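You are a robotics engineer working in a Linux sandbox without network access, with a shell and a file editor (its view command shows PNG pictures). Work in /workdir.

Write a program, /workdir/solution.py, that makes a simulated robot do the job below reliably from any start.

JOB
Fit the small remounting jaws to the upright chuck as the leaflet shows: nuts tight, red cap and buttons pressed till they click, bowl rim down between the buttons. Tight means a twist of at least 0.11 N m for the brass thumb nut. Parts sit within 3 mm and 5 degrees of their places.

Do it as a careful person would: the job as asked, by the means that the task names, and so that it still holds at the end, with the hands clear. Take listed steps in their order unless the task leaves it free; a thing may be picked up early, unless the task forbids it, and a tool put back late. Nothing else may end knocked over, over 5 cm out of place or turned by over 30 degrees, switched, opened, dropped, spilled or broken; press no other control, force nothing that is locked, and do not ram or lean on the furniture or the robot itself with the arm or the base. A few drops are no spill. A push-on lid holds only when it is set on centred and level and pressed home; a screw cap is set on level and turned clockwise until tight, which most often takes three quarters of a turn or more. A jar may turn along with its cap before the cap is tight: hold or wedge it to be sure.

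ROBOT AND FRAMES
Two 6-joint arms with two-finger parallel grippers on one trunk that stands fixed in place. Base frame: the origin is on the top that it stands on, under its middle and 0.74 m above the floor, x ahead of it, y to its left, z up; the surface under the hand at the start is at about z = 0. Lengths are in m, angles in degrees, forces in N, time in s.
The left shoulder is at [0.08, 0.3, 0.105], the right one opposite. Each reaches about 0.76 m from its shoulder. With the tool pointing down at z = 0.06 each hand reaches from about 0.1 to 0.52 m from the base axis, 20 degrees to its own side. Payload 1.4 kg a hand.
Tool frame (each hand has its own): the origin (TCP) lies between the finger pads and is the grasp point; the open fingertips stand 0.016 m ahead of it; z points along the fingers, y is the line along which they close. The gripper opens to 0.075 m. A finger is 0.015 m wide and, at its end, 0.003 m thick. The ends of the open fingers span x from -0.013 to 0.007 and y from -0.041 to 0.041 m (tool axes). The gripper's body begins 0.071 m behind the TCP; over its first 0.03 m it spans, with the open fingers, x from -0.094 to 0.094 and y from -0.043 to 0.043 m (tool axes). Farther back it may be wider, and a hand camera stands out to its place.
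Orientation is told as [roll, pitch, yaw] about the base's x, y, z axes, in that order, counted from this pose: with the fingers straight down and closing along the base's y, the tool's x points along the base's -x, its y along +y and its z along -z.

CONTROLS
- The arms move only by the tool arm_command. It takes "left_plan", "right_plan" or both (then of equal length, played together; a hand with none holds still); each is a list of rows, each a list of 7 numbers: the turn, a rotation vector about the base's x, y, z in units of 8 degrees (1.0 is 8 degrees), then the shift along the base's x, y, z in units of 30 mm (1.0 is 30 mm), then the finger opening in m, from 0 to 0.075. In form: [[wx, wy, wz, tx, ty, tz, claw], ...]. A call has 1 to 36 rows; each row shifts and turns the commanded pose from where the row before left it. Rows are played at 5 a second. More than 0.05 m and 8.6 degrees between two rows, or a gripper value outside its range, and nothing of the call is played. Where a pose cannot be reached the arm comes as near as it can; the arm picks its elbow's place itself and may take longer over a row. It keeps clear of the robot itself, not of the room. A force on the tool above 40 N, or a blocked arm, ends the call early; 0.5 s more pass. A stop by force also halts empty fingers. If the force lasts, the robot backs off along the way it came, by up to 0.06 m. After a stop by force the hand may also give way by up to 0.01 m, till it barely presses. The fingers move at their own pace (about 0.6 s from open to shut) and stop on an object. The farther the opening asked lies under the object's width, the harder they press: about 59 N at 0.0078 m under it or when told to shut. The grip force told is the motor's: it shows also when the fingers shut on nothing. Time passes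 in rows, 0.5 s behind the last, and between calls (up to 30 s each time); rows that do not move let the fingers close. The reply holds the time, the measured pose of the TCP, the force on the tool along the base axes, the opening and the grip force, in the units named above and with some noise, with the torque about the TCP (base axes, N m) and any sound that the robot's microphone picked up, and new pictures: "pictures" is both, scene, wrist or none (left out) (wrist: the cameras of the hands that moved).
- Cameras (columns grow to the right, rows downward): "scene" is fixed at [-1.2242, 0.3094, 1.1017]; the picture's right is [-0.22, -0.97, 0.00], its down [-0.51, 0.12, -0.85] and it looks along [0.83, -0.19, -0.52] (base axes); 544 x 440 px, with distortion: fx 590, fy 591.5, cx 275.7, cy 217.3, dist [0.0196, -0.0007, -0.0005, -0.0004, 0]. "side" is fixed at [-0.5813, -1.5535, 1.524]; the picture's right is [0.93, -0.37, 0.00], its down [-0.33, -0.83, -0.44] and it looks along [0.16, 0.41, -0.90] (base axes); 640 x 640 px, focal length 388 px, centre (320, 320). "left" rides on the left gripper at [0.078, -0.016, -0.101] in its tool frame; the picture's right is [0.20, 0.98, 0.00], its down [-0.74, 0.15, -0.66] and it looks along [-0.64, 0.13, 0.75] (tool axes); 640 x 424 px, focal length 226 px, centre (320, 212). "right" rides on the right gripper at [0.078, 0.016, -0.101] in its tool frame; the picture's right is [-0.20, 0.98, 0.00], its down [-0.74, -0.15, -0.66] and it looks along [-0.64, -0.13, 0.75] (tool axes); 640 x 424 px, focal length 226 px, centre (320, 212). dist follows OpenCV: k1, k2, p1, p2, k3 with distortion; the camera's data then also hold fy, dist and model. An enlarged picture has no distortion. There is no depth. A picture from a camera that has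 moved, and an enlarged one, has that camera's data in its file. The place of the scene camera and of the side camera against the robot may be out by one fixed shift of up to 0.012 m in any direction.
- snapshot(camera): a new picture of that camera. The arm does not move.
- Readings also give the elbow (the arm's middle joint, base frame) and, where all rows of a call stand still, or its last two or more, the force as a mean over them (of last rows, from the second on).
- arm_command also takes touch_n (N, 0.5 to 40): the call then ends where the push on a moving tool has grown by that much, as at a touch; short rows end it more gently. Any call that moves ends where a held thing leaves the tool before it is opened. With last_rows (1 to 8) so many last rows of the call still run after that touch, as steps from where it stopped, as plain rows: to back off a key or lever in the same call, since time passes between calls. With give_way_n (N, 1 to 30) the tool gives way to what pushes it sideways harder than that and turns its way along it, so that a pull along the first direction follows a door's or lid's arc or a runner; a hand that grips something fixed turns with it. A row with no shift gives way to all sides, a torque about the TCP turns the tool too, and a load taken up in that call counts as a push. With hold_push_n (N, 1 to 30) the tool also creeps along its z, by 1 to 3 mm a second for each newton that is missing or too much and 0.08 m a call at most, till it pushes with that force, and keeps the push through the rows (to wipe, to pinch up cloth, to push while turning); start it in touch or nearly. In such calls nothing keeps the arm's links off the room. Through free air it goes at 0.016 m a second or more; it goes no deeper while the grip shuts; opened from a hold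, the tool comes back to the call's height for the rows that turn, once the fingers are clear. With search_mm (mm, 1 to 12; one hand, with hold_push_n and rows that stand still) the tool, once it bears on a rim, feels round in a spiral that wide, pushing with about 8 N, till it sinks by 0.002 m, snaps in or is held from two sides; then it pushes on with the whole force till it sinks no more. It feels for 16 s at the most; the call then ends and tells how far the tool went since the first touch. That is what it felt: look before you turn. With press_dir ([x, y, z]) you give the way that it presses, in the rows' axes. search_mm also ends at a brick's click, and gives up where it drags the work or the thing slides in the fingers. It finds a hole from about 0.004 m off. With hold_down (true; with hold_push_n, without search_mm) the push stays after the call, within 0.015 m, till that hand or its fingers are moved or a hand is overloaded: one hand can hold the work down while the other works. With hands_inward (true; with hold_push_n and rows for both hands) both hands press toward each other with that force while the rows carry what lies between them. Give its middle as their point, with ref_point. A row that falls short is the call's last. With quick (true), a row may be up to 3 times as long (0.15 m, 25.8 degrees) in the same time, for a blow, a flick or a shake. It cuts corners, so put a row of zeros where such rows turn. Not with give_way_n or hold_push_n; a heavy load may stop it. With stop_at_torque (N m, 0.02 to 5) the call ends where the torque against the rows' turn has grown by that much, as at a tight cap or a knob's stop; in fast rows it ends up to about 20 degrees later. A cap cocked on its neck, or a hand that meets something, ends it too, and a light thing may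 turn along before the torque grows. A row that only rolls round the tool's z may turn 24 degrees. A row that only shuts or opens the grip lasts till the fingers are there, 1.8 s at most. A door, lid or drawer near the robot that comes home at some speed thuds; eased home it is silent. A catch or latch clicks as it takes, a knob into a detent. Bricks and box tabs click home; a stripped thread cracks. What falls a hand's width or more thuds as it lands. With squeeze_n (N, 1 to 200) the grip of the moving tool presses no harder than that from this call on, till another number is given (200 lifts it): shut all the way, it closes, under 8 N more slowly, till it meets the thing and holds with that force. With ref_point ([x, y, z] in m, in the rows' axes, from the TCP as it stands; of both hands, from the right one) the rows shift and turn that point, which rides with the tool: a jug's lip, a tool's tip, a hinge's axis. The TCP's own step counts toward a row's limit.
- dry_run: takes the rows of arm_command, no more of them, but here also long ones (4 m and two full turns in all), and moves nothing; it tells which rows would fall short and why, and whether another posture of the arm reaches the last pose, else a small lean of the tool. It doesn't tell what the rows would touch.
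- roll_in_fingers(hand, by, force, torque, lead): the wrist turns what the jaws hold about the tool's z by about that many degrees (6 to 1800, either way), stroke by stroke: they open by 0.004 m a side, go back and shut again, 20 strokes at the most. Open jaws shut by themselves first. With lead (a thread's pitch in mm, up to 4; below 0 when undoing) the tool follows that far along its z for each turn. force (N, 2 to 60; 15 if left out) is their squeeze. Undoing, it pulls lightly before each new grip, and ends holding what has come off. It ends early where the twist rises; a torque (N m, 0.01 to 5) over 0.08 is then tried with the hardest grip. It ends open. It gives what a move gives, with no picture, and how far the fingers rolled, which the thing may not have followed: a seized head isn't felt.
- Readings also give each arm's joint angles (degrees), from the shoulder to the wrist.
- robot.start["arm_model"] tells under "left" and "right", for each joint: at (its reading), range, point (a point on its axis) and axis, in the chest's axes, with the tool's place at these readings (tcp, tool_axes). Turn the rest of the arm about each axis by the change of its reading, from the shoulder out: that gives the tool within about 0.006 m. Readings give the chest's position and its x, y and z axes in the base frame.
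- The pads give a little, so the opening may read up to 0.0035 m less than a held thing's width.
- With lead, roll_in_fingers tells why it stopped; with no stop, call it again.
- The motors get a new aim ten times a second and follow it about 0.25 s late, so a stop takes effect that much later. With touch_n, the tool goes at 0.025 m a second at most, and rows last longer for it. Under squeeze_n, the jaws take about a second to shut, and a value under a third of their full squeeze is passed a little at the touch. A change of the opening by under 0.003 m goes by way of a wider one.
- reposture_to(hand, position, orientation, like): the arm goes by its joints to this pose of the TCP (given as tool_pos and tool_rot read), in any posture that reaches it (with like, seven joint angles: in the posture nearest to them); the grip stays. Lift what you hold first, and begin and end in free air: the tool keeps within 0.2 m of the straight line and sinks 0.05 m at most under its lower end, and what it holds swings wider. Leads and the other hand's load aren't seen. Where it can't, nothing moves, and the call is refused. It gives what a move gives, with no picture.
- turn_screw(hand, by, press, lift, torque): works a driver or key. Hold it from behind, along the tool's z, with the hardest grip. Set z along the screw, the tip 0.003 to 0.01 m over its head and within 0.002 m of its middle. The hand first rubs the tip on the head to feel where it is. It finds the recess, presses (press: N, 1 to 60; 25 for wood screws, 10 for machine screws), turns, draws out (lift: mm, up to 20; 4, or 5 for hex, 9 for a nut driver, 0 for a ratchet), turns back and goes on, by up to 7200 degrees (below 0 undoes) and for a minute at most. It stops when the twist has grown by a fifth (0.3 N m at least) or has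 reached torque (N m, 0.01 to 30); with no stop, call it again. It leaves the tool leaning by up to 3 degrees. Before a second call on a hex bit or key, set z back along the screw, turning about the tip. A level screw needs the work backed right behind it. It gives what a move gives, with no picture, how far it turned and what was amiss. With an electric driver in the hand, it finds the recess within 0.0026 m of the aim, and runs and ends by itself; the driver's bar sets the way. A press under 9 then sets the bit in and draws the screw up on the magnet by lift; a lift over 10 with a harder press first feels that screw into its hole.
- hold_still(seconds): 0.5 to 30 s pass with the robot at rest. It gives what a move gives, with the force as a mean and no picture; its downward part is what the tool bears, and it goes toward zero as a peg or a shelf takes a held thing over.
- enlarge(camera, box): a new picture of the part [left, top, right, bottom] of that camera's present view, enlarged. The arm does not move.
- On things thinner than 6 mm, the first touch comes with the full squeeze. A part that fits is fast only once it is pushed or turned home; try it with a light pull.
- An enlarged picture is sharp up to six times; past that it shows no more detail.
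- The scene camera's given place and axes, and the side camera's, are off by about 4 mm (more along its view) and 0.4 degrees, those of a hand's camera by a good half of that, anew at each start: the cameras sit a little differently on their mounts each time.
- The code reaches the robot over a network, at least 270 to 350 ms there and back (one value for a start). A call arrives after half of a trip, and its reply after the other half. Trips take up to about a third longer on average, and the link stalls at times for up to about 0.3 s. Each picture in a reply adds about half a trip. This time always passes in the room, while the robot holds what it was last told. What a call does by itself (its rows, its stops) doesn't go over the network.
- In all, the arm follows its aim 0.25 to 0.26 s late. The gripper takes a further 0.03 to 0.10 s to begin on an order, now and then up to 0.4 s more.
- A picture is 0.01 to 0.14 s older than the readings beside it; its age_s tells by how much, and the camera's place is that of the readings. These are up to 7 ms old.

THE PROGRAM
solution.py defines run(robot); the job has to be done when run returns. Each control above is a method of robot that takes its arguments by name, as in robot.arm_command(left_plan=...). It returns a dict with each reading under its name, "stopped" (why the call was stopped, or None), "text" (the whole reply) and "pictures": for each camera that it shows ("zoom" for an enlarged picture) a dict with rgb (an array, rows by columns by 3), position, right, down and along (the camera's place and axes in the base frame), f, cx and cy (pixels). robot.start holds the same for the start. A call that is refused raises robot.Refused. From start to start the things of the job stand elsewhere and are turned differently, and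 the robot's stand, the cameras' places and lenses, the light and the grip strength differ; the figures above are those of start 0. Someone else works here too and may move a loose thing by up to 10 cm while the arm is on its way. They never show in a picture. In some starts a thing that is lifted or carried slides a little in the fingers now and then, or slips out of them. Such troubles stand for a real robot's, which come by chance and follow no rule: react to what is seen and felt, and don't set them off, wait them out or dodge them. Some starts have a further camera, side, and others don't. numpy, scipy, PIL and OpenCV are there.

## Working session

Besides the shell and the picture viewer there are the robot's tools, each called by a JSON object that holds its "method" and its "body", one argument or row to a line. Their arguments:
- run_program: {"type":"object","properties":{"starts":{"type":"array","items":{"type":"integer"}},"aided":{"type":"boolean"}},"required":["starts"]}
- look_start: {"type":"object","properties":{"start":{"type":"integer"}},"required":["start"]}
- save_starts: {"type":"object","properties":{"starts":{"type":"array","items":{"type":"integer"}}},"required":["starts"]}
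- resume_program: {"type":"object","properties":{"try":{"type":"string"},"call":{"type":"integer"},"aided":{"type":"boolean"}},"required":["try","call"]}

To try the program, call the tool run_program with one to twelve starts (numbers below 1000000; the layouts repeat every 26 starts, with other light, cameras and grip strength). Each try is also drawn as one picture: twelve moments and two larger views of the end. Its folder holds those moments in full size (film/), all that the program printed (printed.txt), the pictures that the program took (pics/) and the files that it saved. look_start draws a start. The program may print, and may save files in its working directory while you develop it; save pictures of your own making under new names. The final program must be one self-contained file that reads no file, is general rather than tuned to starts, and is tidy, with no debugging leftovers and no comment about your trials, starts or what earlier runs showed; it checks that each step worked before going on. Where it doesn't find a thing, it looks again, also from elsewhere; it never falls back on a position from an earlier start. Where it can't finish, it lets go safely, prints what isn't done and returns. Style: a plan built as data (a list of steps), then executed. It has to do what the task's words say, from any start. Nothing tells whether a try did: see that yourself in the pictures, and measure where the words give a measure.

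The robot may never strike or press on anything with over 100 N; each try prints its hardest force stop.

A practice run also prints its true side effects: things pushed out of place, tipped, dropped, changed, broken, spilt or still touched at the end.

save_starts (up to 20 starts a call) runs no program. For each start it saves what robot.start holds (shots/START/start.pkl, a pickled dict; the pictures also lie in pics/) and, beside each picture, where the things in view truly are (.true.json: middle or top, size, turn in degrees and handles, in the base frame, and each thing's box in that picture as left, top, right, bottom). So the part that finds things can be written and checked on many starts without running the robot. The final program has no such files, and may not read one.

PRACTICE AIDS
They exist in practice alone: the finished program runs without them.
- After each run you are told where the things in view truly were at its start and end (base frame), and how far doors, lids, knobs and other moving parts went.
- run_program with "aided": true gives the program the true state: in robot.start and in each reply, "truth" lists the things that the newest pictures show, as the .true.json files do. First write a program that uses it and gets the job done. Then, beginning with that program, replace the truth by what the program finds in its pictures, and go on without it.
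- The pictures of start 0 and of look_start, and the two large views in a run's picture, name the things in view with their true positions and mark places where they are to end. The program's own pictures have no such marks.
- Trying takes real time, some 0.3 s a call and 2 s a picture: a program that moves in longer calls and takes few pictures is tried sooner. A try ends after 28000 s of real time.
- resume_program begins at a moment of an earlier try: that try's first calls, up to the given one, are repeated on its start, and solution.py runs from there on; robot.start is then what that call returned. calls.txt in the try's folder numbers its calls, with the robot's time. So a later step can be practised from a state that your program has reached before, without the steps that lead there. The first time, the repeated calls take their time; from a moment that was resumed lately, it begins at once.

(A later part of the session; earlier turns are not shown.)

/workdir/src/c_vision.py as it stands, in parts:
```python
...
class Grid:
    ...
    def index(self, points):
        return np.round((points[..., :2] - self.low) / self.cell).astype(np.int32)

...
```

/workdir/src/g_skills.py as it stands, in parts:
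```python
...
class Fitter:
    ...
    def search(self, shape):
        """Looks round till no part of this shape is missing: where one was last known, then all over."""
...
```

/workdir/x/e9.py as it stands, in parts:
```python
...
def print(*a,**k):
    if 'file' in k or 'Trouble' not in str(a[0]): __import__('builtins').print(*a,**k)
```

```bash
cd /workdir && cat src/d_hand.py && cat src/b_shapes.py | sed -n 1,244p
```

```text
# ---------------------------------------------------------------- the hands

class Trouble(Exception):
    """Something did not work out, and is worth another try."""


class GiveUp(Exception):
    """The job can't be finished."""


ROW_SHIFT, ROW_TURN, MOST_ROWS, WIDE_OPEN = 40 * MM, 8.2 * DEG, 36, 75 * MM
JOINT_LAG = np.array([0.25, 0.6, 0.5, 0.55, 0.45, 0.4]) * DEG
JOINT_PLAY = np.array([0.35, 0.02, 0.02, 0.2, 0.17, 0.15]) * DEG
JOINT_STIFFNESS = np.array([80, 80, 80, 10, 10, 10])
ROCKING = np.outer([1.2, -1.05, 0.9, -0.8, 0.7, -0.6, 0.5, -0.4, 0.3, -0.2, 0.0], [0.5, 1, -1, 1, 0.9, 0.8]) * DEG

# An arm errs by its joints' zeros, their sag, its foot's place and its tool's place,
# and by some more that holds only near one posture.
PASSING_ERROR = np.r_[JOINT_PLAY / 2, sizes(0.3, 1.0)]
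ARM_ERROR = np.r_[np.full(6, 1.8 * DEG), np.full(3, 0.5 * DEG), sizes(0.5, 4), sizes(0.3, 1.2), PASSING_ERROR]
LEVEL_ERRORS = [0, 12, 13]  # The first joint's zero and the foot's x and y, of which the table top tells nothing.


class Errors:
    """A Kalman filter for how far each tool lies from its reading and each thing from its known place."""

    def __init__(self):
        self.owners, self.state, self.spread = [], np.zeros(0), np.zeros((0, 0))

    def add(self, owner, doubt):
        self.owners += [owner] * len(doubt)
        self.state = np.r_[self.state, 0 * doubt]
        self.spread = block_diag(self.spread, np.diag(doubt ** 2))

    def entries(self, owner):
        return np.flatnonzero([o is owner for o in self.owners])

    def remove(self, owner):
        kept = np.flatnonzero([o is not owner for o in self.owners])
        self.owners = [self.owners[i] for i in kept]
        self.state, self.spread = self.state[kept], self.spread[np.ix_(kept, kept)]

    def loosen(self, entries, doubt):
        self.spread[entries, entries] += doubt ** 2

    def fade(self, entries, keep, doubt):
        self.state[entries] *= keep
        self.spread[entries] *= keep[:, None]
        self.spread[:, entries] *= keep
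        self.loosen(entries, np.sqrt(1 - keep ** 2) * doubt)

    def learn(self, effect, prior, found):
        gain = self.spread @ effect.T @ np.linalg.inv(prior)
        self.state += gain @ found.change
        self.spread += gain @ (found.spread - prior) @ gain.T
        self.spread = (self.spread + self.spread.T) / 2


class Hand:
    """One arm. Poses are true poses, unless they are called read or aim."""

    def __init__(self, robot, name, errors, sounds, both):
        self.robot, self.name, self.errors, self.sounds, self.both = robot, name, errors, sounds, both
        errors.add(self, ARM_ERROR)
        self.entries = errors.entries(self)
        points = np.array(robot.start["arm_model"][name]["point"])
        self.foot = np.r_[points[0, :2], points[1, 2]] + robot.start["chest position"]
        self.mount = nominal_camera(name)
        self.claw, self.green = WIDE_OPEN, None
        self.held, self.held_first, self.firm = None, None, True
        self.q = np.zeros(6)
        self.take_in(robot.start)
        self.aim = self.read
        self.lead = np.array([-JOINT_LAG, JOINT_LAG])

    def take_in(self, reply):
        self.read = shift(*reply[self.name + "_tool_pos"])
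        self.read[:3, :3] = Rotation.from_euler("xyz", reply[self.name + "_tool_rot"], degrees=True).as_matrix()
        self.read = self.read @ DOWN
        self.opening, self.squeeze = reply[self.name + "_opening"], reply[self.name + "_finger_force"]
        self.force = reply[self.name + "_force"]
        self.sounds += re.findall("snap|click|pop", str(reply.get("heard")))
        before, self.q = self.q, joint_angles(self.foot, self.read)
        turns = abs(self.q - before)
        keep = np.exp(-np.r_[turns / JOINT_PLAY / 2 + 0.1, np.full(6, norm(turns) / (60 * DEG))])
        self.errors.fade(self.entries[-len(keep):], keep, PASSING_ERROR)
        self.pictures = [Picture(p) for camera, p in reply.get("pictures", {}).items() if camera == self.name]
        return reply

    def effect(self, T):
        """How each of the arm's errors turns and shifts the tool at this pose."""
        J = jacobian(self.foot, joint_angles(self.foot, T))
        sag = J[:, 1:4] * (-J[5, 1:4] / 0.3 - [1, 0.9, 0])
        return np.c_[J, sag, lever(T[:3, 3] - self.foot), np.kron(np.eye(2), T[:3, :3]), J, np.eye(6)]

    @property
    def tool(self):
        return moved(self.read, self.effect(self.read) @ self.errors.state[self.entries])

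    @property
    def camera(self):
        return self.tool @ self.mount

    def reading_at(self, pose):
        T = pose
        for _ in range(4):
            T = moved(pose, -self.effect(T) @ self.errors.state[self.entries])
        return T

    def angles_at(self, pose):
        return joint_angles(self.foot, self.reading_at(pose))

    def rough_angles(self, poses):
        """As angles_at, for many poses at once, from the main errors alone."""
        state = self.errors.state[self.entries]
        return joint_angles(self.foot + state[12:15], poses @ inv(twist(state[15:21]))) - state[:6]

    def body(self):
        """The gripper and what it holds."""
        tool = self.tool
        return [thing.within(tool) for thing in gripper(self.opening) + [self.held] * bool(self.held)]

    def rows(self, aims):
        steps = [gap(A, B) for A, B in zip([self.aim] + aims, aims)]
        return [[float(v) for v in np.r_[step[:3] / (8 * DEG), step[3:] / (30 * MM), self.claw]] for step in steps]

    def rehearse(self, aims, last):
        """Makes sure that the robot would let the tool go through these aims and on to the last."""
        aims = aims[::-(len(aims) // (MOST_ROWS - 1) + 1)][::-1] + [last]
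        if "would fall short" in self.robot.dry_run(**{self.name + "_plan": self.rows(aims)})["text"]:
            raise Trouble(f"the {self.name} hand can't get there")

    def play(self, aims, pictures="none", **options):
        """Sends the tool through these aims, or as near to them as its joints allow."""
        path, pace = [self.aim], 3.05 if options.get("quick") else 1.03
        for q in np.clip(joint_angles(self.foot, np.array(aims)), JOINT_LOW, JOINT_HIGH):
            path += self.line(path[-1], tool_pose(self.foot, q), ROW_SHIFT * pace, ROW_TURN * pace)
        rows, self.aim = self.rows(path[1:]), path[-1]
        while rows:
            rows, plan = rows[MOST_ROWS:], {self.name + "_plan": rows[:MOST_ROWS]}
            reply = self.take_in(self.robot.arm_command(**plan, pictures="none" if rows else pictures, **options))
            if reply["stopped"] or "out of reach" in reply["text"]:
                self.halted(reply)
                reason = reply["stopped"] or "out of reach"
                if self.held or not re.search("left the tool|torque", reason):
                    raise Trouble(f"the {self.name} hand stopped: {reason}")
                break
        return reply

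    def halted(self, reply):
        """After a stop, the robot aims both hands at where they are."""
        for hand in self.both:
            if hand is not self:
                hand.take_in(reply)
            hand.aim = hand.read

    @staticmethod
    def line(start, end, step=ROW_SHIFT, angle=ROW_TURN):
        change = gap(start, end)
        count = int(max(1, np.ceil(norm(change[3:]) / step), np.ceil(norm(change[:3]) / angle)))
        return [moved(start, change * (i + 1) / count) for i in range(count)]

    def swing(self, start, end):
        """Aims from one pose to another along which all joints turn evenly."""
        a, b = (joint_angles(self.foot, T) for T in (start, end))
        for count in itertools.count(1):
            aims = [start] + [tool_pose(self.foot, a + (b - a) * i / count) for i in range(1, count)] + [end]
            steps = np.array([gap(A, B) for A, B in zip(aims, aims[1:])])
            if norm(steps[:, :3], axis=1).max() < ROW_TURN and norm(steps[:, 3:], axis=1).max() < ROW_SHIFT:
                return aims[1:]
            if count > 100:
                raise Trouble(f"the {self.name} hand can't reach that far")

    def settle(self, aims, **options):
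        """Ends these aims by rocking every joint less and less, which frees it from its friction."""
        q = joint_angles(self.foot, aims[-1])
        self.play(aims + [tool_pose(self.foot, q + turns) for turns in ROCKING], **options)
        if abs(q - self.q).max() > 3 * DEG:
            if norm(self.force) > 4:
                raise Trouble(f"the {self.name} hand is held back")
            self.aim, q = self.read, self.q
        self.lead = q - self.q + [-JOINT_LAG, JOINT_LAG]

    def drive(self, path, **options):
        """Turns the joints through these angles, leading each by as much as it is known to trail."""
        way = np.sign(path[-1] - self.q) * (abs(path[-1] - self.q) > 0.03 * DEG)
        lead = self.lead.mean(0) + way * (self.lead[1] - self.lead[0]) / 2
        aims = [tool_pose(self.foot, q + lead) for q in path]
        self.play(aims + aims[-1:], **options)
        return way

    def steer(self, path, **options):
        """As drive, through free air: how far each joint then trails is kept for the next move."""
        way = self.drive(path, **options)
        for j in np.flatnonzero(way):
            self.lead[int(way[j] > 0), j] += 0.7 * np.clip(path[-1][j] - self.q[j], -0.4 * DEG, 0.4 * DEG)

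    def straight(self, pose, step=12 * MM):
        """Joint angles along a straight line to the pose. The last step is taken slowly."""
        poses = [self.read] + self.line(self.read, self.reading_at(pose), step)
        return [joint_angles(self.foot, T) for T in poses[1:-1] + self.line(poses[-2], poses[-1], step / 3)]

    def beyond(self, pose, force):
        """The aim at which the tool, if it is held at this pose, pushes straight down with this force."""
        q = self.angles_at(pose)
        return tool_pose(self.foot, q + self.lead.mean(0) - jacobian(self.foot, q)[5] * force / JOINT_STIFFNESS)

    def press(self, pose, force, **options):
        aims = self.line(self.aim, self.beyond(pose, force), 6 * MM)
        return self.play(aims + aims[-1:] * 2, **options)

    def click(self, pose, forces):
        """Presses harder and harder till something is heard, and tells whether it was."""
        before = len(self.sounds)
        for force in forces:
            self.press(pose, force)
            if len(self.sounds) > before:
                return True
        return False

    def follow(self, poses, force, **options):
        aims = [self.beyond(pose, force) for pose in poses]
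        return self.play(aims + aims[-1:], **options)

    def relax(self, **options):
        """Stops pushing."""
        self.play(self.line(self.aim, tool_pose(self.foot, self.q + self.lead.mean(0)), 15 * MM), **options)

    def grip(self, claw, **options):
        """Opens or shuts the fingers, and waits till they have got there or press on something."""
        self.claw = claw
        for _ in range(4):
            before = self.opening
            self.play([self.aim] * 2, **options)
            pressing = claw == 0 and self.squeeze > 25
            if pressing or abs(self.opening - claw) < 2 * MM or abs(self.opening - before) < 0.5 * MM:
                break

    def see(self, points=None):
        """Makes sure of a picture, and adds an enlarged one of these points."""
        if not self.pictures:
            self.pictures = [Picture(self.robot.snapshot(camera=self.name)["pictures"][self.name])]
        if points is not None:
            picture = self.pictures[0]
            pixels = np.clip(picture.project(self.camera, points), 0, picture.size)
            low, high = pixels.min(0), pixels.max(0)
            half = picture.size * np.clip(((high - low + 24) / picture.size).max(), 1 / 5, 0.6) / 2
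            middle = np.clip((low + high) / 2, half, picture.size - half)
            frame = [int(v) for v in np.r_[middle - half, middle + half]]
            self.pictures.append(Picture(self.robot.enlarge(camera=self.name, box=frame)["pictures"]["zoom"]))

    def set_camera(self):
        """Finds where the camera sits on the gripper from how the fingers show."""
        self.see(carry(self.tool, box((-40, 10), (-50, 50), (-30, 15))))
        found = fit(self.pictures, self.mount, gripper(self.claw)[:2], [], shift(*self.mount[:3, 3]),
                    np.diag(sizes(0.05, 2.5) ** 2), (7, 5, 4, 2.5, 1.5, 0.8, 0.6))
        if found.quality > 0.5:
            self.mount = moved(self.mount, -found.change)
        return found.quality > 0.5

    def check_hold(self):
        """Finds how the held part sits in the fingers: as it was taken, or else as it has slid since."""
        shape = self.held.shape
        if self.opening < HANDLING[shape].width - 5 * MM:
            raise Trouble(f"a {shape.name} has left the fingers")
        self.see()
        part, fingers = Thing(shape, self.held_first), gripper(self.opening)
        pivot, firm = shift(z=8 * MM) @ turn(0, 90 * DEG), sizes([0.3, 0.3, 1.5], [0.7, 0.7, 0.5])
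        found = fit(self.pictures, self.mount, [part], fingers, pivot, np.diag(firm ** 2), FINE_REACHES)
        slid = False
        for extent, angle in ((6 * MM, 20), (12 * MM, 52)):
            if found.quality < 0.6 or norm(found.change / firm) > 3 and not slid:
                start = scan(self.pictures[-1], self.mount, [part], fingers, pivot, extent, 1.5 * MM,
                             np.arange(-angle, angle + 1, 4) * DEG)
                loose = sizes([1, 1, angle / 2], [extent / MM, extent / MM, 0.7])
                second = fit(self.pictures, self.mount, [part], fingers, pivot, np.diag(loose ** 2),
                             FINE_REACHES, start)
                if second.quality > found.quality + 0.08:
                    found, slid = second, True
        self.firm = found.quality > 0.35
        if not self.firm:
            raise Trouble(f"a {shape.name} doesn't show in the fingers as it should")
        self.held.pose = pivot @ twist(found.change) @ inv(pivot) @ part.pose
        self.held_first = self.held.pose if slid else self.held_first
        if slid and abs(found.change[2]) > 8 * DEG:
            raise Trouble(f"a {shape.name} has turned in the fingers")


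# ---------------------------------------------------------------- shapes

# How the colour changes across an edge, going toward its inner side.
ANY = np.zeros(3)
LIGHT = unit([1.0, 0.5, 0.0])
DARK = -LIGHT
WARM = unit([1.0, -1.0, 0.0])
YELLOW = unit([0.35, 0.15, -1.0])

Edges = namedtuple("Edges", "points tangents inward colours")


def join(edges):
    return Edges(*(np.vstack(part) for part in zip(*edges)))


def ring(radius, z, angles, centre=(0, 0)):
    return np.c_[centre[0] + radius * np.cos(angles), centre[1] + radius * np.sin(angles), z + 0 * angles]


def arc_edge(radius, z, colour, count, centre=(0, 0), middle=0.0, span=np.pi):
    angles = middle + span * ((np.arange(count) + 0.5) * 2 / count - 1)
    out = ring(1, 0, angles)
    return Edges(ring(radius, z, angles, centre), np.cross([0, 0, 1], out), -out, np.tile(colour, (count, 1)))


def line_edge(a, b, inward, colour, count):
    a, b = np.asarray(a, float), np.asarray(b, float)
    points = a + (b - a) * ((np.arange(count) + 0.5) / count)[:, None]
    return Edges(points, *(np.tile(v, (count, 1)) for v in (unit(b - a), unit(inward), colour)))


def lathe(profile, centre=(0, 0), sides=48):
    """Points on a turned body with this profile of (radius, height) in mm."""
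    angles = np.arange(sides) * 2 * np.pi / sides
    return np.vstack([ring(r * MM, z * MM, angles, centre) for r, z in profile])


def box(x, y, z):
    return np.array(list(itertools.product(x, y, z))) * MM


class Solid:
    """A convex piece. With a colour, its outline is used for fitting."""

    def __init__(self, points, colour=None, count=40, coarse=None):
        self.points, self.colour, self.count = points, colour, count
        self.centre = (points.min(0) + points.max(0)) / 2
        self.radius = norm(points - self.centre, axis=1).max()
        hull = ConvexHull(points if coarse is None else points[::coarse])
        self.planes = np.unique(hull.equations.round(6), axis=0)

    def outline(self, eye):
        """The edge that the piece shows against what lies behind it."""
        ahead = unit(self.centre - eye)
        across = unit(np.cross(ahead, np.eye(3)[np.argmin(abs(ahead))]))
        rays = self.points - eye
        flat = rays @ np.c_[across, np.cross(ahead, across)] / (rays @ ahead)[:, None]
        order = cv2.convexHull(flat.astype(np.float32), returnPoints=False).ravel()
        order = np.r_[order, order[0]]
        run = np.r_[0, np.cumsum(norm(np.diff(flat[order], axis=0), axis=1))]
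        at = (np.arange(self.count) + 0.5) * run[-1] / self.count
        i = np.searchsorted(run, at) - 1
        a, b = self.points[order[i]], self.points[order[i + 1]]
        points = a + (b - a) * ((at - run[i]) / (run[i + 1] - run[i]))[:, None]
        return Edges(points, unit(b - a), unit(self.centre - points), np.tile(self.colour, (self.count, 1)))

    def hides(self, eye, points, margin):
        """Which points lie behind the piece, grown by the margin."""
        rays = points - eye
        length = norm(rays, axis=1)
        miss = norm(np.cross(rays, self.centre - eye), axis=1) / length
        near = np.flatnonzero(miss < self.radius + abs(margin))
        hidden = np.zeros(len(points), bool)
        if len(near):
            outside = self.planes[:, :3] @ eye + self.planes[:, 3] - margin
            slope = rays[near] @ self.planes[:, :3].T
            cut = -outside / np.where(abs(slope) < 1e-12, 1e-12, slope)
            enter = np.where(slope < 0, cut, 0).max(1)
            leave = np.where(slope >= 0, cut, 1).min(1)
            hidden[near] = (enter < leave) & ((1 - enter) * length[near] > 3 * max(margin, 0))
        return hidden


class Shape:
    """Solids, further edges on them (marks), and a tint: the logs of R/G, B/G and G, less the table's."""

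    def __init__(self, name, solids, marks=(), tint=(0, 0, 0)):
        self.name, self.solids, self.tint = name, solids, np.array(tint)
        self.marks = [join(marks)] if marks else []
        self.points = np.vstack([s.points for s in solids])
        self.middle = (self.points.min(0) + self.points.max(0)) / 2

    def edges(self, eye):
        edges = join(self.marks + [s.outline(eye) for s in self.solids if s.colour is not None])
        shown = ~self.hides(eye, edges.points, -0.4 * MM)
        return Edges(*(a[shown] for a in edges))

    def hides(self, eye, points, margin):
        return np.any([s.hides(eye, points, margin) for s in self.solids], axis=0)


class Thing:
    def __init__(self, shape, pose):
        self.shape, self.pose = shape, pose

    def within(self, frame):
        return Thing(self.shape, frame @ self.pose)

    @property
    def centre(self):
        return carry(self.pose, self.shape.middle)

    def edges(self, eye):
        e, R = self.shape.edges(carry(inv(self.pose), eye)), self.pose[:3, :3]
        return Edges(carry(self.pose, e.points), e.tangents @ R.T, e.inward @ R.T, e.colours)

    def hides(self, eye, points, margin):
        back = inv(self.pose)
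        return self.shape.hides(carry(back, eye), carry(back, points), margin)

    def pieces(self):
        return [carry(self.pose, s.points) for s in self.shape.solids]


# A part's origin is on its axis, in the face that it sits on. A quarter's is on the
# chuck's axis, with x along its middle line. The chuck's is in the top of its jaws.
CHUCK_TOP, BORE_DEPTH, STUD_HEIGHT = 72.5 * MM, 8 * MM, 19.2 * MM
STUD_RADIUS, PIN_RADIUS, PIN_ANGLE = 46 * MM, 43.5 * MM, 27 * DEG
INNER, OUTER, PLY = 34 * MM, 92 * MM, 12 * MM
BUTTON_RADIUS, BUTTON_ANGLE = 80 * MM, 22.5 * DEG
BOARD_TOP = 18 * MM
BLACK_TINT = (0.21, 0.19, -0.85)


def polar(radius, angle):
    return radius * np.cos(angle), radius * np.sin(angle)


def wedge(radii, heights, middle, span):
    return np.vstack([ring(r, z, middle + np.linspace(-span, span, 4)) for r in radii for z in heights])


def quarter_shape():
    holes = [(polar(STUD_RADIUS, 0), 3.2 * MM)]
    for side in (1, -1):
        holes.append((polar(PIN_RADIUS, side * PIN_ANGLE), 2.67 * MM))
        holes += [(polar(r * MM, side * BUTTON_ANGLE), 2.88 * MM) for r in (56, 68, 80)]
    marks = [arc_edge(r, PLY, DARK, 10, centre) for centre, r in holes]
    marks += [arc_edge(OUTER, PLY, LIGHT, 40, span=43 * DEG), arc_edge(INNER, PLY, DARK, 16, span=41 * DEG)]
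    for side in (1, -1):
        along, inward = unit([1, side, 0]), unit([1, -side, 0])
        start = inward * 0.64 * MM + [0, 0, PLY]
        marks.append(line_edge(start + along * 36 * MM, start + along * 90 * MM, inward, LIGHT, 18))
    solids = [Solid(wedge((INNER, OUTER), (0, PLY), a * DEG, 15 * DEG)) for a in (-29.5, 0, 29.5)]
    return Shape("quarter", solids, marks, (0.31, -0.02, 0.4))


def chuck_shape():
    marks = [arc_edge(11.05 * MM, -BORE_DEPTH, ANY, 24)]
    solids = [Solid(lathe([(52, -64), (52, -9)], sides=16))]
    for angle in np.arange(4) * 90 * DEG:
        marks += [arc_edge(52.5 * MM, 0, ANY, 22, middle=angle, span=42 * DEG),
                  arc_edge(18 * MM, 0, ANY, 8, middle=angle, span=36 * DEG)]
        along, across = ring(1, 0, np.array([45, 135]) * DEG + angle)
        for side in (1, -1):
            start = across * side * 1.5 * MM
            marks.append(line_edge(start + along * 21 * MM, start + along * 50 * MM, across, ANY, 7))
            solids += [Solid(wedge((19 * MM, 52 * MM), (-BORE_DEPTH, 0), angle + side * 22 * DEG, 22 * DEG)),
                       Solid(lathe([(2.5, 0), (2.5, 7), (1.5, 8)], polar(PIN_RADIUS, angle + side * PIN_ANGLE), 8))]
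        stud = lathe([(2.9, 0.4), (2.9, 17.7), (1.9, STUD_HEIGHT / MM)], polar(STUD_RADIUS, angle), 16)
        solids.append(Solid(stud, LIGHT, 16))
    return Shape("chuck", solids, marks, BLACK_TINT)


def button_shape():
    head = [(9, 0), (9, 13.5), (8.67, 14.75), (7.75, 15.67), (6.5, 16)]
    return Shape("button", [Solid(lathe(head), DARK, 44, 4), Solid(lathe([(2.8, -10), (2.8, 0)], sides=16), ANY, 20)],
                 tint=BLACK_TINT)


def nut_shape():
    marks = [arc_edge(3.3 * MM, 14 * MM, DARK, 20), arc_edge(10.3 * MM, 14 * MM, ANY, 30),
             arc_edge(3.3 * MM, 0, DARK, 20), arc_edge(6.65 * MM, 0, ANY, 30)]
    return Shape("nut", [Solid(lathe([(10.3, 4.2), (10.8, 5), (10.8, 13), (10.3, 14)]), YELLOW, 44, 4),
                         Solid(lathe([(6.65, 0), (6.65, 4.2)], sides=16))], marks, (0.47, -0.84, 0.15))


def cap_shape():
    return Shape("cap", [Solid(lathe([(14.9, 0), (14.9, 2.6)]), WARM, 48, 4),
                         Solid(lathe([(7, 3), (6.6, 16), (5.6, 17)]), ANY, 30, 4),
                         Solid(lathe([(10.5, -8), (10.5, 0)], sides=16))], tint=(1.3, 0.05, -0.7))


def bowl_shape():
    profile = [(70, 0), (70, 12), (69.1, 20), (66, 30), (59.7, 38), (52, 45), (43.4, 50), (32, 54)]
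    return Shape("bowl", [Solid(lathe(profile), WARM, 110, 4), Solid(lathe([(22, 54), (22, 63)], sides=16))],
                 [arc_edge(22.1 * MM, 63 * MM, ANY, 50)], (0.52, -0.37, 0.08))


QUARTER, CHUCK, BUTTON = quarter_shape(), chuck_shape(), button_shape()
NUT, CAP, BOWL = nut_shape(), cap_shape(), bowl_shape()
BOARD = Shape("board", [Solid(box((-105, 105), (-63, 63), (0, BOARD_TOP / MM)), WARM, 150)], tint=(0.48, -0.22, -0.1))
CHUCK_BASE = Shape("base", [Solid(lathe([(82, 0), (82, 10)], sides=16))])

# One finger's corners in mm, in tool axes, with y counted from its pad.
FINGER = np.array([[8.08, -0.75, 13.26], [-6.45, -0.13, 15.23], [-39.03, 1.36, -22.45],
                   [6.31, 3.69, 11.55], [6.26, 7.53, -10.46], [7.03, 17.98, -37.45]])
FINGER_TIP = [[7.5, -0.5, 14], [-7.2, -0.5, 15.4], [6, 3.6, 14], [-7.2, 3, 15.4]]
FINGER_WAIST = [[7, 0, -10], [-29, 0, -10], [6, 7.5, -10], [-29, 5, -10]]
FINGER_ROOT = [[7, 1, -62], [-74, 1, -62], [7, 28, -62], [-74, 28, -62]]


def finger_shape(side):
    mirror = np.array([1, side, 1]) * MM
    corners = FINGER * mirror
    spans = ((0, 1, [0, 0, -1], 5), (1, 2, [1, 0, 0], 16), (3, 4, [0, -side, 0], 12), (4, 5, [0, -side, 0], 12))
    marks = [line_edge(0.85 * corners[a] + 0.15 * corners[b], 0.15 * corners[a] + 0.85 * corners[b], inward, DARK, n)
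             for a, b, inward, n in spans]
    end = corners[0] + [0, side * 1.6 * MM, 0]
    marks.append(line_edge(end - [0, 0.4 * MM, 0], end + [0, 0.4 * MM, 0], [0, 0, -1], DARK, 3))
    solids = [Solid(np.array(part) * mirror) for part in (FINGER_TIP + FINGER_WAIST, FINGER_WAIST + FINGER_ROOT)]
    return Shape("finger", solids, marks)


FINGERS = {side: finger_shape(side) for side in (1, -1)}
PALM = Shape("palm", [Solid(box((-94, 7), (-48, 48), (-130, -60)))])


def gripper(opening):
    return [Thing(FINGERS[side], shift(y=side * opening / 2)) for side in (1, -1)] + [Thing(PALM, np.eye(4))]


def hand_points(opening):
    """Points all over the fingers, the palm, the camera and the wrist, with some room round them."""
    finger = np.vstack([np.linspace(FINGER_TIP, FINGER_WAIST, 4).reshape(-1, 3),
                        np.linspace(FINGER_WAIST, FINGER_ROOT, 5).reshape(-1, 3)])
    finger = np.linspace(finger[::2], finger[1::2], 4).reshape(-1, 3) * MM + [0, opening / 2, 0]
    across = np.linspace(-42, 42, 7)
    return np.vstack([finger, finger * [1, -1, 1], box(np.linspace(-102, 18, 7), (-54, 0, 54), [-60]),
                      box([101], across, [-81]), box([117], across, [-102]),
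                      box((-100, 12), (-50, 50), (-130, -240))])
```

```bash
cd /workdir; grep -n "#49[0-9]\|#50[0-9]\|#51[0-5]" runs/059_start243/log.txt | cut -c1-230; cat clicks.py
```

```text
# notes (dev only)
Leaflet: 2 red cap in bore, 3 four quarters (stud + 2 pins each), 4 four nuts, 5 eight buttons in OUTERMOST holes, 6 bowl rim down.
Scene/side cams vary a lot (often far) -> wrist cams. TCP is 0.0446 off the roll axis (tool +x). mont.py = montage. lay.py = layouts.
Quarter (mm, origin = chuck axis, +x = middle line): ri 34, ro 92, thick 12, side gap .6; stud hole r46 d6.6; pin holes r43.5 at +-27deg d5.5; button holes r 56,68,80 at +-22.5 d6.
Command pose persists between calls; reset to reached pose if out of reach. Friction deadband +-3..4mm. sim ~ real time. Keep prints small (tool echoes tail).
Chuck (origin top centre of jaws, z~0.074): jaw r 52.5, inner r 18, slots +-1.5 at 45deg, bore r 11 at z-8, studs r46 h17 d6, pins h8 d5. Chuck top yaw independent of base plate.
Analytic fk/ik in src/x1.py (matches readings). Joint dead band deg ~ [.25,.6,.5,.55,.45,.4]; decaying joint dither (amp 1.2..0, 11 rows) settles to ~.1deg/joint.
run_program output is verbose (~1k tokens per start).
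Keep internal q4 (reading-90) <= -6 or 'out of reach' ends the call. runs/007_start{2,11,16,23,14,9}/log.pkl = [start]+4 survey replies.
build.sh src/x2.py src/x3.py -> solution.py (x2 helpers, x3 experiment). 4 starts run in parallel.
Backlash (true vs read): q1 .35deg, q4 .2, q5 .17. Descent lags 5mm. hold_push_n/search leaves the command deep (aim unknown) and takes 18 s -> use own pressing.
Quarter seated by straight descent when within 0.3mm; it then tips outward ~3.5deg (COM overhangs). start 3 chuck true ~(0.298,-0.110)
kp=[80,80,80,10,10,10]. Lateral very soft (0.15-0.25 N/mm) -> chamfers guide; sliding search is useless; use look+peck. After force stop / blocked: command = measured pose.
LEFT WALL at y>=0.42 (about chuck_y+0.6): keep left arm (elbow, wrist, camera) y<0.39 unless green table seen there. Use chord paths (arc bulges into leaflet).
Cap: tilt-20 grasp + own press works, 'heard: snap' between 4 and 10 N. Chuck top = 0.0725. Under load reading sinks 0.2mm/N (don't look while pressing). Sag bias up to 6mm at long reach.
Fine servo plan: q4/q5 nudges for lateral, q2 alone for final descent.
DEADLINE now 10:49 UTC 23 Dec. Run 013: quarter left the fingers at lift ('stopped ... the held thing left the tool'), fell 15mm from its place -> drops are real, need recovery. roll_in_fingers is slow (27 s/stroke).
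Chuck typ. (0.35,-0.15) or (0.35,-0.05). tints vs table green (logR/G, logB/G, logG): quarter(.33,-.03,.4) board(.48,-.22,-.1) bowl(.52,-.37,.08) plate(.03,.33,-.5) dark(.21,.19,-.85) cap(1.3,.05,-.7) nut(.47,-.84,.15)
435:1001.8 #491   look r board True q0.99 n113 [ 0.04  0.11  0.06  0.14  0.29 -0.04]
436:1001.8 #491   look r button True q1.00 n44 [ 0.01 -0.   -0.    0.04  0.19 -0.05]
437:1004.7 #492   steer miss [-0.13  0.13 -0.21  0.71 -1.3  -0.31] want [-0.25  0.03  6.84 -6.99  0.38 -0.21] dq [-0.18  0.08 -0.08  0.19 -0.02 -0.05] lead [-0.35  0.74  0.46 -0.72  0.57 -0.63] F [0.1, 0.8, 1.5]
438:1006.2 #494   look r button True q1.00 n19 [-0.   -0.01 -0.1   1.13 -0.91  0.41]
439:1008.8 #495   held [ 0.06  0.01 -0.2  -0.25 -0.03 -1.15] op 0.0163
440:1008.8 #495 PUT right [ 278. -192.   84.]
441:1015.3 #498   hold True q0.77 n20 [-0.01  0.    0.42 -0.04  0.07  0.03] op 0.0163
442:1015.3 #498   look r chuck True q0.68 n387 [-0.24  0.19 -0.09  1.11 -0.08 -0.7 ]
443:1015.3 #498   measure quarter True q0.88 n108 [-0.01  0.05  0.03 -0.03  0.04  0.08]
444:1015.3 #498   aim tip [-1.44 -0.59 28.08] lean 0.4
445:1017.8 #500   hold True q0.74 n20 [-0.    0.   -0.52 -0.04 -0.    0.01] op 0.0163
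446:1017.8 #500   look r chuck True q0.66 n326 [-0.05  0.   -0.09  0.12 -0.27 -0.15]
447:1017.8 #500   measure quarter True q0.90 n103 [-0.02  0.04 -0.02  0.06  0.05  0.05]
448:1017.8 #500   aim tip [ 0.21  0.16 14.61] lean 0.4
449:1022.0 #502   press 3 F [1.5, 1.28, 4.3] off [-0.    0.13  0.28  0.06  0.29]
450:1023.6 #503   press 9 F [0.65, 0.48, 8.52] off [-0.37 -0.21  0.21 -0.12 -0.02]
451:1025.3 #504   press 14 F [0.17, 0.01, 12.01] off [-0.56 -0.2  -0.35  0.17 -0.2 ]
452:1026.9 #505   press 20 F [0.35, -0.01, 17.95] off [-0.64 -0.11 -0.33  0.03 -0.9 ]
453:1028.6 #506   press 27 F [-0.07, 0.36, 22.47] off [-0.07  0.59 -1.67 -0.68 -3.97]
454:1031.7 #507   press -5 F [-1.42, -0.92, -1.63] off [-0.85 -0.81 -0.11  0.96  2.01]
455:1036.2 #510   put -> []
456:1036.2 #511   look r chuck True q0.74 n503 [-0.15  0.01  0.3  -0.    1.02 -0.07]
457:1036.2 #511   measure button True q1.00 n44 [-0.07 -0.62  0.23 -0.06  0.01  1.23]
458:1036.2 #511   confirm button True [-73.9 -30.7  13.3] lean 0.5
459:1036.2 #511 PICK right button [417.  37.  21.] lean 0 tilt 20 q [ 44.  45. -28. -32.  -9. -29.] real 1458
460:1044.2 #514   look r board True q0.78 n51 [-0.21 -0.05  0.09  0.54 -0.31 -0.1 ]
461:1044.2 #514   look r button True q0.93 n41 [ 0.01 -0.01 -0.    0.37 -0.12  0.04]
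462:1047.1 #515   steer miss [-0.15 -0.02  0.08 -0.3  -0.3   0.55] want [-0.15 -0.24  7.57 -7.38  0.02 -0.23] dq [ 0.04 -0.05 -0.04  0.17 -0.07  0.04] lead [-0.38 -0.33  0.54 -0.77  0.24 -0.76] F [0.9, 1.7, -0.6]
import sys,glob,re,collections
C=collections.Counter()
for fn in sorted(f for a in sys.argv[1:] for f in glob.glob(f'runs/{a}_*/log.txt')):
    shape=None;P=[]
    for l in open(fn):
        if ' PICK ' in l: shape=l.split()[4]
        if ' PUT ' in l: P=[];at=l.strip()
        if ' press ' in l: P.append(l.split()[3])
        if 'put ->' in l and shape in('cap','button'):
            k=(shape,l.split()[-1],P[-1]);C[k]+=1
            if k[1]=='False' or int(P[-1])>14: print(fn[5:-8],at,P)
print(sorted(C.items()))
```

```bash
cd /workdir && cat > t57.py <<'E'
import sys,glob,re,collections
C=collections.Counter()
for fn in sorted(f for a in sys.argv[1:] for f in glob.glob(f'runs/{a}_*/log.txt')):
    shape=None;P=[];blk=[]
    for l in open(fn):
        if ' PICK ' in l: shape=l.split()[4]
        if ' PUT ' in l: P=[];at=l.strip();blk=[]
        if re.search(r' press -?\d',l): P.append(l.split()[3]);blk.append(l.rstrip())
        if 'heard' in l: P.append(re.findall('snap|click|pop|thud|$',l)[0])
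        if ('put ->' in l or 'TROUBLE' in l) and shape in('cap','button') and P:
            i=P.index('snap') if 'snap' in P else None
            k=(shape,P[i+1] if i is not None and i+1<len(P) else 'silent', 'pop' in P);C[k]+=1
            if i is None or '27' in P:
                print(fn[5:-8],at,P,l.strip()[:80])
                for b in blk[-6:]: print('     ',b[:140])
            P=[]
for k,v in sorted(C.items()): print(k,v)
E
python3 t57.py 037 042 044 052 059 | cut -c1-200 | head -120; grep -n "HANDLING" -A22 src/f_routes.py | head -70
```

```text
037_start102 1348.5 #654 PUT left [382. -88.  84.] ['3', '3', '3', '3', '3', '3', '3', '3'] 1485.7 #757 TROUBLE a button doesn't go into its place
      1404.3 #695   press 3 F [1.97, -2.78, 6.01] off [ 0.36 -2.71  4.04 -6.16  9.44]
      1421.2 #708   press 3 F [2.17, -2.5, 6.45] off [ 0.35 -2.41  1.72 -3.08  9.33]
      1438.4 #721   press 3 F [2.46, -2.7, 6.65] off [ 0.48 -3.04  4.34 -6.21  9.59]
      1455.4 #734   press 3 F [1.98, -2.15, 6.54] off [ 0.02 -2.25  1.89 -5.06  9.75]
      1472.3 #747   press 3 F [2.32, -2.98, 6.71] off [ 0.42 -2.57  3.54 -5.17  9.79]
      1484.3 #756   press 3 F [0.43, -0.61, 5.98] off [ 0.57 -1.67  1.3  -0.88  9.42]
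042_start114 1209.5 #620 PUT left [260. -96.  85.] ['3', '3', '3', '3', '3', '3', '3', '3'] 1329.0 #721 TROUBLE a button doesn't go into its place
      1258.3 #659   press 3 F [1.34, -2.41, 8.38] off [-0.16  0.11 -1.72  1.43  8.53]
      1268.8 #668   press 3 F [0.07, -0.45, 7.85] off [-0.19  0.2  -1.39  1.33  8.55]
      1283.4 #681   press 3 F [1.55, -1.3, 8.67] off [-0.36 -0.1  -0.84  1.46  8.67]
      1298.1 #694   press 3 F [1.02, -2.2, 8.38] off [-0.37  0.48 -1.98  0.06  8.8 ]
      1313.0 #707   press 3 F [0.81, -2.56, 8.75] off [-1.26  0.26  0.55 -2.09  8.51]
      1327.8 #720   press 3 F [1.04, -2.57, 9.14] off [-0.25 -0.19 -1.56  1.69  8.79]
044_start128 1188.8 #588 PUT right [ 425. -193.   84.] ['3', '9', '14', '20', 'snap', '27', 'pop'] 1216.4 #602   put -> True
      1202.7 #595   press 3 F [2.24, 1.17, 3.93] off [-0.58  0.34  0.64 -0.19 -0.11]
      1204.8 #596   press 9 F [-0.22, -0.09, 8.13] off [-0.33 -0.21  0.38  0.39 -0.75]
      1206.7 #597   press 14 F [0.85, 0.7, 12.42] off [-0.29 -0.08  0.56 -0.14 -1.36]
      1208.7 #598   press 20 F [-0.15, 0.41, 18.11] off [-0.29 -0.08 -0.15 -0.26 -2.37]
      1210.8 #599   press 27 F [0.05, 0.13, 22.54] off [-0.96  0.92 -3.15 -1.12 -7.43]
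059_start236 1134.5 #570 PUT right [ 378. -126.   85.] ['3', '9', '14', '20', '27', '-5'] 1160.0 #584 TROUBLE a button doesn't hold in its place
      1149.3 #579   press 3 F [2.01, 1.0, 4.61] off [-0.21  0.37  0.89 -0.26 -0.27]
      1151.2 #580   press 9 F [0.74, 1.16, 8.5] off [-0.13  0.31  0.83 -0.55 -0.63]
      1152.8 #581   press 14 F [0.19, -0.21, 12.7] off [ 0.04  0.19  0.17 -0.08 -0.98]
      1154.6 #582   press 20 F [0.58, -0.15, 18.35] off [ 0.04  0.19 -0.03 -0.18 -1.48]
      1156.4 #583   press 27 F [-0.19, 0.11, 24.04] off [-0.38  0.49 -1.55 -1.06 -3.43]
      1160.0 #584   press -5 F [-0.2, -0.17, -1.42] off [ 0.78 -0.23  1.38 -0.33  5.28]
059_start243 1008.8 #495 PUT right [ 278. -192.   84.] ['3', '9', '14', '20', '27', '-5'] 1036.2 #510   put -> []
      1022.0 #502   press 3 F [1.5, 1.28, 4.3] off [-0.    0.13  0.28  0.06  0.29]
      1023.6 #503   press 9 F [0.65, 0.48, 8.52] off [-0.37 -0.21  0.21 -0.12 -0.02]
      1025.3 #504   press 14 F [0.17, 0.01, 12.01] off [-0.56 -0.2  -0.35  0.17 -0.2 ]
      1026.9 #505   press 20 F [0.35, -0.01, 17.95] off [-0.64 -0.11 -0.33  0.03 -0.9 ]
      1028.6 #506   press 27 F [-0.07, 0.36, 22.47] off [-0.07  0.59 -1.67 -0.68 -3.97]
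      1031.7 #507   press -5 F [-1.42, -0.92, -1.63] off [-0.85 -0.81 -0.11  0.96  2.01]
('button', '14', False) 1
('button', '20', True) 5
('button', '27', True) 1
('button', '3', False) 401
('button', '3', True) 4
('button', '7', False) 14
('button', '9', False) 35
('button', '9', True) 2
('button', 'silent', False) 4
('cap', '14', False) 36
('cap', '20', False) 1
('cap', '3', False) 15
('cap', '9', False) 8
19:HANDLING = {
20-    CAP: Handling(13 * MM, grips(7), ALL_ROUND, 8 * MM, (0, 0, -8 * MM), (9, 14, 20, 27)),
21-    QUARTER: Handling(59 * MM, ACROSS_QUARTER, np.eye(4)[None], STUD_HEIGHT, (STUD_RADIUS, 0, 0), ()),
22-    NUT: Handling(21 * MM, grips(5), ALL_ROUND, STUD_HEIGHT - PLY, (0, 0, 0), ()),
23-    BUTTON: Handling(16.5 * MM, grips(4), ALL_ROUND, 10 * MM, (0, 0, -10 * MM), (9, 14, 20, 27)),
24-    BOWL: Handling(43 * MM, grips(56), ALL_ROUND, 16 * MM, (0, 0, 0), ()),
25-}
26-GRIP_ROOM, RELEASE_ROOM = 16 * MM, 9 * MM
27-FIRM_OVERHANG = 28.5 * MM  # A part that is gripped farther from its middle droops in the fingers.
28-FIRST_TURN, STROKE_STEP = ALL_ROUND[:-7:-1], 7.5 * DEG
29-ALL_LEANS = ALL_ROUND[:, None] @ np.array([turn(1, -tilt * DEG) @ DOWN for tilt in range(-35, 46, 5)])
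30-SHOVE, SHUT = 55 * MM, 4 * MM
31-NEVER = 200.0
32-
33-# The robot keeps points inside its fingers, palms and cameras out of these rods (two ends
34-# and a radius), which lie round its mast and round each arm's foot and upper arm. All in mm.
35-FINGER_CORE = np.linspace([[-4, -5, 3], [-46, 8, -40]], [[-4, 15, -62], [-75, 19, -78]], 5).reshape(-1, 3)
36-PALM_CORE, CAMERA_CORE = box((-11, -82), (-30, 0, 30), [-75]), box([0], [0], [-15])
37-MAST_RODS = [((0, 0, 0), (0, 0, 25), 68), ((5, 0, 30), (-186, 0, 500), 56)]
38-FOOT_RODS = [((0, -67, 41), (0, 67, 41), 57), ((0, 0, 0), (0, 0, 110), 72)]
39-ARM_RODS = [((0, 0, 0), (0, 0, 264), 60)]
40-SIDESTEPS = np.array([shift(*way * step * MM) for step in range(0, 61, 10) for way in ALL_ROUND[::2, :3, 0]])
41-
--
123:        how = HANDLING[thing.shape]
124-        poses = thing.pose @ how.spins[:, None] @ how.grips
125-        return self.costs(hand, poses, min(how.width + GRIP_ROOM, WIDE_OPEN), 12 * MM)
126-
127-    def putting(self, hand, shape, place, grips):
128-        """The cost of each spin and of each of these grips for putting a part in its place."""
129:        how = HANDLING[shape]
130-        costs = self.costs(hand, place.pose @ how.spins[:, None] @ grips, how.width + RELEASE_ROOM, how.entry + 7 * MM,
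131-                           12 * bool(how.push))
132-        return np.max([np.roll(costs, k, axis=0) for k in range(len(FIRST_TURN) * (shape is NUT) + 1)], axis=0)
133-
134-    def putting_held(self, hand, place):
135-        return self.putting(hand, hand.held.shape, place, inv(hand.held.pose)[None])
136-
137-    def table(self, shape, things, places):
138-        """The cost for each thing, place, hand and grip. With None for a place, that of the taking alone."""
139:        hands, grips = self.world.hands, HANDLING[shape].grips
140-        overhang = apart(grips[:, :3, 3], shape.middle)
141-        takes = np.array([[self.taking(hand, thing).min(0) for hand in hands] for thing in things])
142-        puts = np.array([[self.putting(hand, shape, place, grips).min(0) + NEVER * (overhang > FIRM_OVERHANG) if place
143-                          else 0 * overhang for hand in hands] for place in places])
144-        return np.minimum(takes[:, None] + puts + (overhang / (22 * MM)) ** 4, NEVER)
145-
146-    def route_of(self, thing, place, costs):
147-        index, grip = np.unravel_index(costs.argmin(), costs.shape)
148:        hand, how = self.world.hands[index], HANDLING[thing.shape]
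149-        takes = self.taking(hand, thing)[:, grip]
150-        return Route(hand, thing, how.spins[takes.argmin()] @ how.grips[grip], place, takes.min())
151-
152-    def outlook(self, thing, seat, things, seats):
153-        """What the other parts would cost once this one is in this seat."""
154-        things, seats = [t for t in things if t is not thing], [s for s in seats if s is not seat]
155-        if not things or not seats:
156-            return 0.0
157-        later = Planner(self.world, self.world.relief(but=thing, plus=[Thing(thing.shape, seat.pose)]))
158-        best = later.table(thing.shape, things, seats).min((2, 3))
159-        return best[linear_sum_assignment(best)].sum()
160-
161-    def route(self, shape, seats, detour):
162-        """The move to a seat that leaves the other parts easiest. Its strain is the cost of the taking.
163-
164-        A part that has fallen over comes first. It gets no place yet, nor does a part
165-        that is easier by the cost of a detour to just take than to take to a seat.
166-        """
167-        things = self.world.all_of(shape)
168-        for thing in things:
```

```bash
cd /workdir; grep -h -A9 "PRESS HOME" runs/059_*/log.txt runs/052_*/log.txt | grep "PRESS HOME\| press \|heard\|confirm" | cut -c1-150 | head -50; ls runs/059_start243/*.pkl; sed -n 503,512p runs/059_start243/calls.txt | cut -c1-200; grep -n -B6 -A4 "confirm .* False" runs/059_start241/log.txt runs/059_start244/log.txt | cut -c1-190
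```

```text
1188.9 #606 PRESS HOME button [-31.   73.8  12.4]
1194.3 #609   confirm button True [-31.   73.8  12.5] lean 0.4
1199.8 #612    << ['heard: snap']
1199.8 #612   press 9 F [0.05, 0.48, 8.58] off [ 0.12 -0.05 -0.21  0.03  0.12  2.13]
1429.1 #728 PRESS HOME button [-74.   30.5  12.2]
1434.8 #731   confirm button True [-74.1  30.5  12.3] lean 0.2
1441.1 #734    << ['heard: snap']
1441.1 #734   press 9 F [1.69, -1.54, 10.58] off [ 0.08  0.18 -0.11 -1.47  1.25  0.87]
1311.9 #656 PRESS HOME button [-30.9  73.3  11.9]
1317.4 #659   confirm button True [-30.9  73.2  11.9] lean 0.4
1319.9 #660    << ['heard: snap']
1322.1 #661   press 9 F [0.12, -0.31, 10.81] off [-0.03 -0.33 -0.02  0.17  0.3   2.06]
1324.0 #662   press 14 F [-1.0, 1.48, 12.37] off [ 0.02 -0.41 -0.01  0.72  0.81  1.28]
1325.8 #663   press 20 F [-1.76, 1.75, 18.15] off [ 0.25 -0.39 -0.    0.91  0.69  0.56]
1327.6 #664   press 27 F [-1.48, 1.94, 24.89] off [ 0.39 -0.41 -0.09  1.09  0.88 -0.34]
1245.1 #660 PRESS HOME button [ 31.  -73.8  12. ]
1258.7 #664   confirm button True [ 31.3 -73.5  11.6] lean 0.8
1263.9 #666    << ['heard: snap']
1263.9 #666   press 9 F [1.13, 1.46, 11.25] off [ 0.12  0.05 -0.07  0.57 -0.19  1.2 ]
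1120.1 #562 PRESS HOME button [ 31.3 -73.9  12. ]
1125.7 #565   confirm button True [ 31.5 -73.8  11.8] lean 0.5
1130.5 #567    << ['heard: snap']
1130.5 #567   press 9 F [0.41, 0.51, 9.47] off [ 0.07 -0.05 -0.01 -0.02 -0.35  1.67]
runs/059_start243/step_bowl_726.pkl
runs/059_start243/step_button_488.pkl
runs/059_start243/step_cap_14.pkl
runs/059_start243/step_nut_144.pkl
runs/059_start243/step_quarter_39.pkl
runs/059_start243/step_tighten_233.pkl
503 1023.6 s arm_command
504 1025.3 s arm_command
505 1026.9 s arm_command
506 1028.6 s arm_command
507 1031.7 s arm_command
508 1032.8 s arm_command
509 1034.2 s arm_command
510 1036.2 s arm_command
511 1036.8 s enlarge
512 1038.2 s dry_run
runs/059_start241/log.txt-851-1504.4 #788   aim tip [ 0.83 -1.9  12.61] lean 0.2
runs/059_start241/log.txt-852-1508.9 #790    << ['heard: snap']
runs/059_start241/log.txt-853-1508.9 #790   press 3 F [1.24, -2.27, 3.62] off [ 0.43 -0.1  -0.18 -0.77 -1.19]
runs/059_start241/log.txt-854-1513.7 #793   put -> ['snap']
runs/059_start241/log.txt-855-1513.7 #794   look l chuck True q0.60 n669 [ 0.14  0.06 -0.12 -1.15 -0.26 -0.39]
runs/059_start241/log.txt-856-1513.7 #794   measure button False q0.39 n17 [ 0.1   0.25  0.2   0.17  0.27 -0.18]
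runs/059_start241/log.txt:857:1513.7 #794   confirm button False [-30.2 -73.8  12.5] lean 5.6
runs/059_start241/log.txt-858-1513.7 #794 PICK left button [286. 313.  21.] lean 0 tilt 20 q [  2. -18.  50. -55.   1.  -5.] real 2107
runs/059_start241/log.txt-859-1522.2 #797   look l board True q1.00 n91 [ 0.06 -0.06  0.62 -2.41 -0.04 -0.25]
runs/059_start241/log.txt-860-1522.2 #797   look l button True q1.00 n44 [ 0.04  0.05  0.03 -2.22 -0.06  0.16]
runs/059_start241/log.txt-861-1525.1 #798   steer miss [-0.19  0.17  0.18  0.07  1.45  0.56] want [ 0.49  1.    6.23 -7.28 -0.28 -0.66] dq [ 0.55  0.24 -0.32  0.23 -0.31 -0.31] lead [ 0.1   
--
runs/059_start244/log.txt-764-1432.7 #733   aim tip [ 1.45 -1.33 15.8 ] lean 0.6
runs/059_start244/log.txt-765-1436.9 #735    << ['heard: snap']
runs/059_start244/log.txt-766-1436.9 #735   press 3 F [3.06, -1.7, 4.65] off [-0.3   1.05 -0.16 -0.33 -0.41]
runs/059_start244/log.txt-767-1441.3 #738   put -> ['snap']
runs/059_start244/log.txt-768-1441.3 #739   look l chuck True q0.61 n728 [-0.1  -0.05 -0.11 -0.11  0.01 -0.44]
runs/059_start244/log.txt-769-1441.3 #739   measure button False q0.23 n10 [-0.98 -0.73  0.21 -0.02 -0.45 -0.41]
runs/059_start244/log.txt:770:1441.3 #739   confirm button False [30.8 73.8 12.1] lean 0.0
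runs/059_start244/log.txt-771-1441.3 #739 PICK left button [352. 250.  21.] lean 0 tilt 27 q [ -8.  -7.  43. -65.  -3.  -7.] real 2050
runs/059_start244/log.txt-772-1448.5 #742   look l board True q0.93 n55 [-0.04  0.23  0.02 -0.76  0.31 -0.08]
runs/059_start244/log.txt-773-1448.5 #742   look l button True q1.00 n44 [ 0.05  0.01  0.01 -0.42 -0.22  0.07]
runs/059_start244/log.txt-774-1451.2 #743   steer miss [ 0.15  0.18  0.06 -1.36 -0.32 -0.24] want [-0.16  2.21  4.77 -6.78  0.28  0.29] dq [-0.22 -0.12  0.09  0.18  0.24  0.19] lead [-0.01  
```

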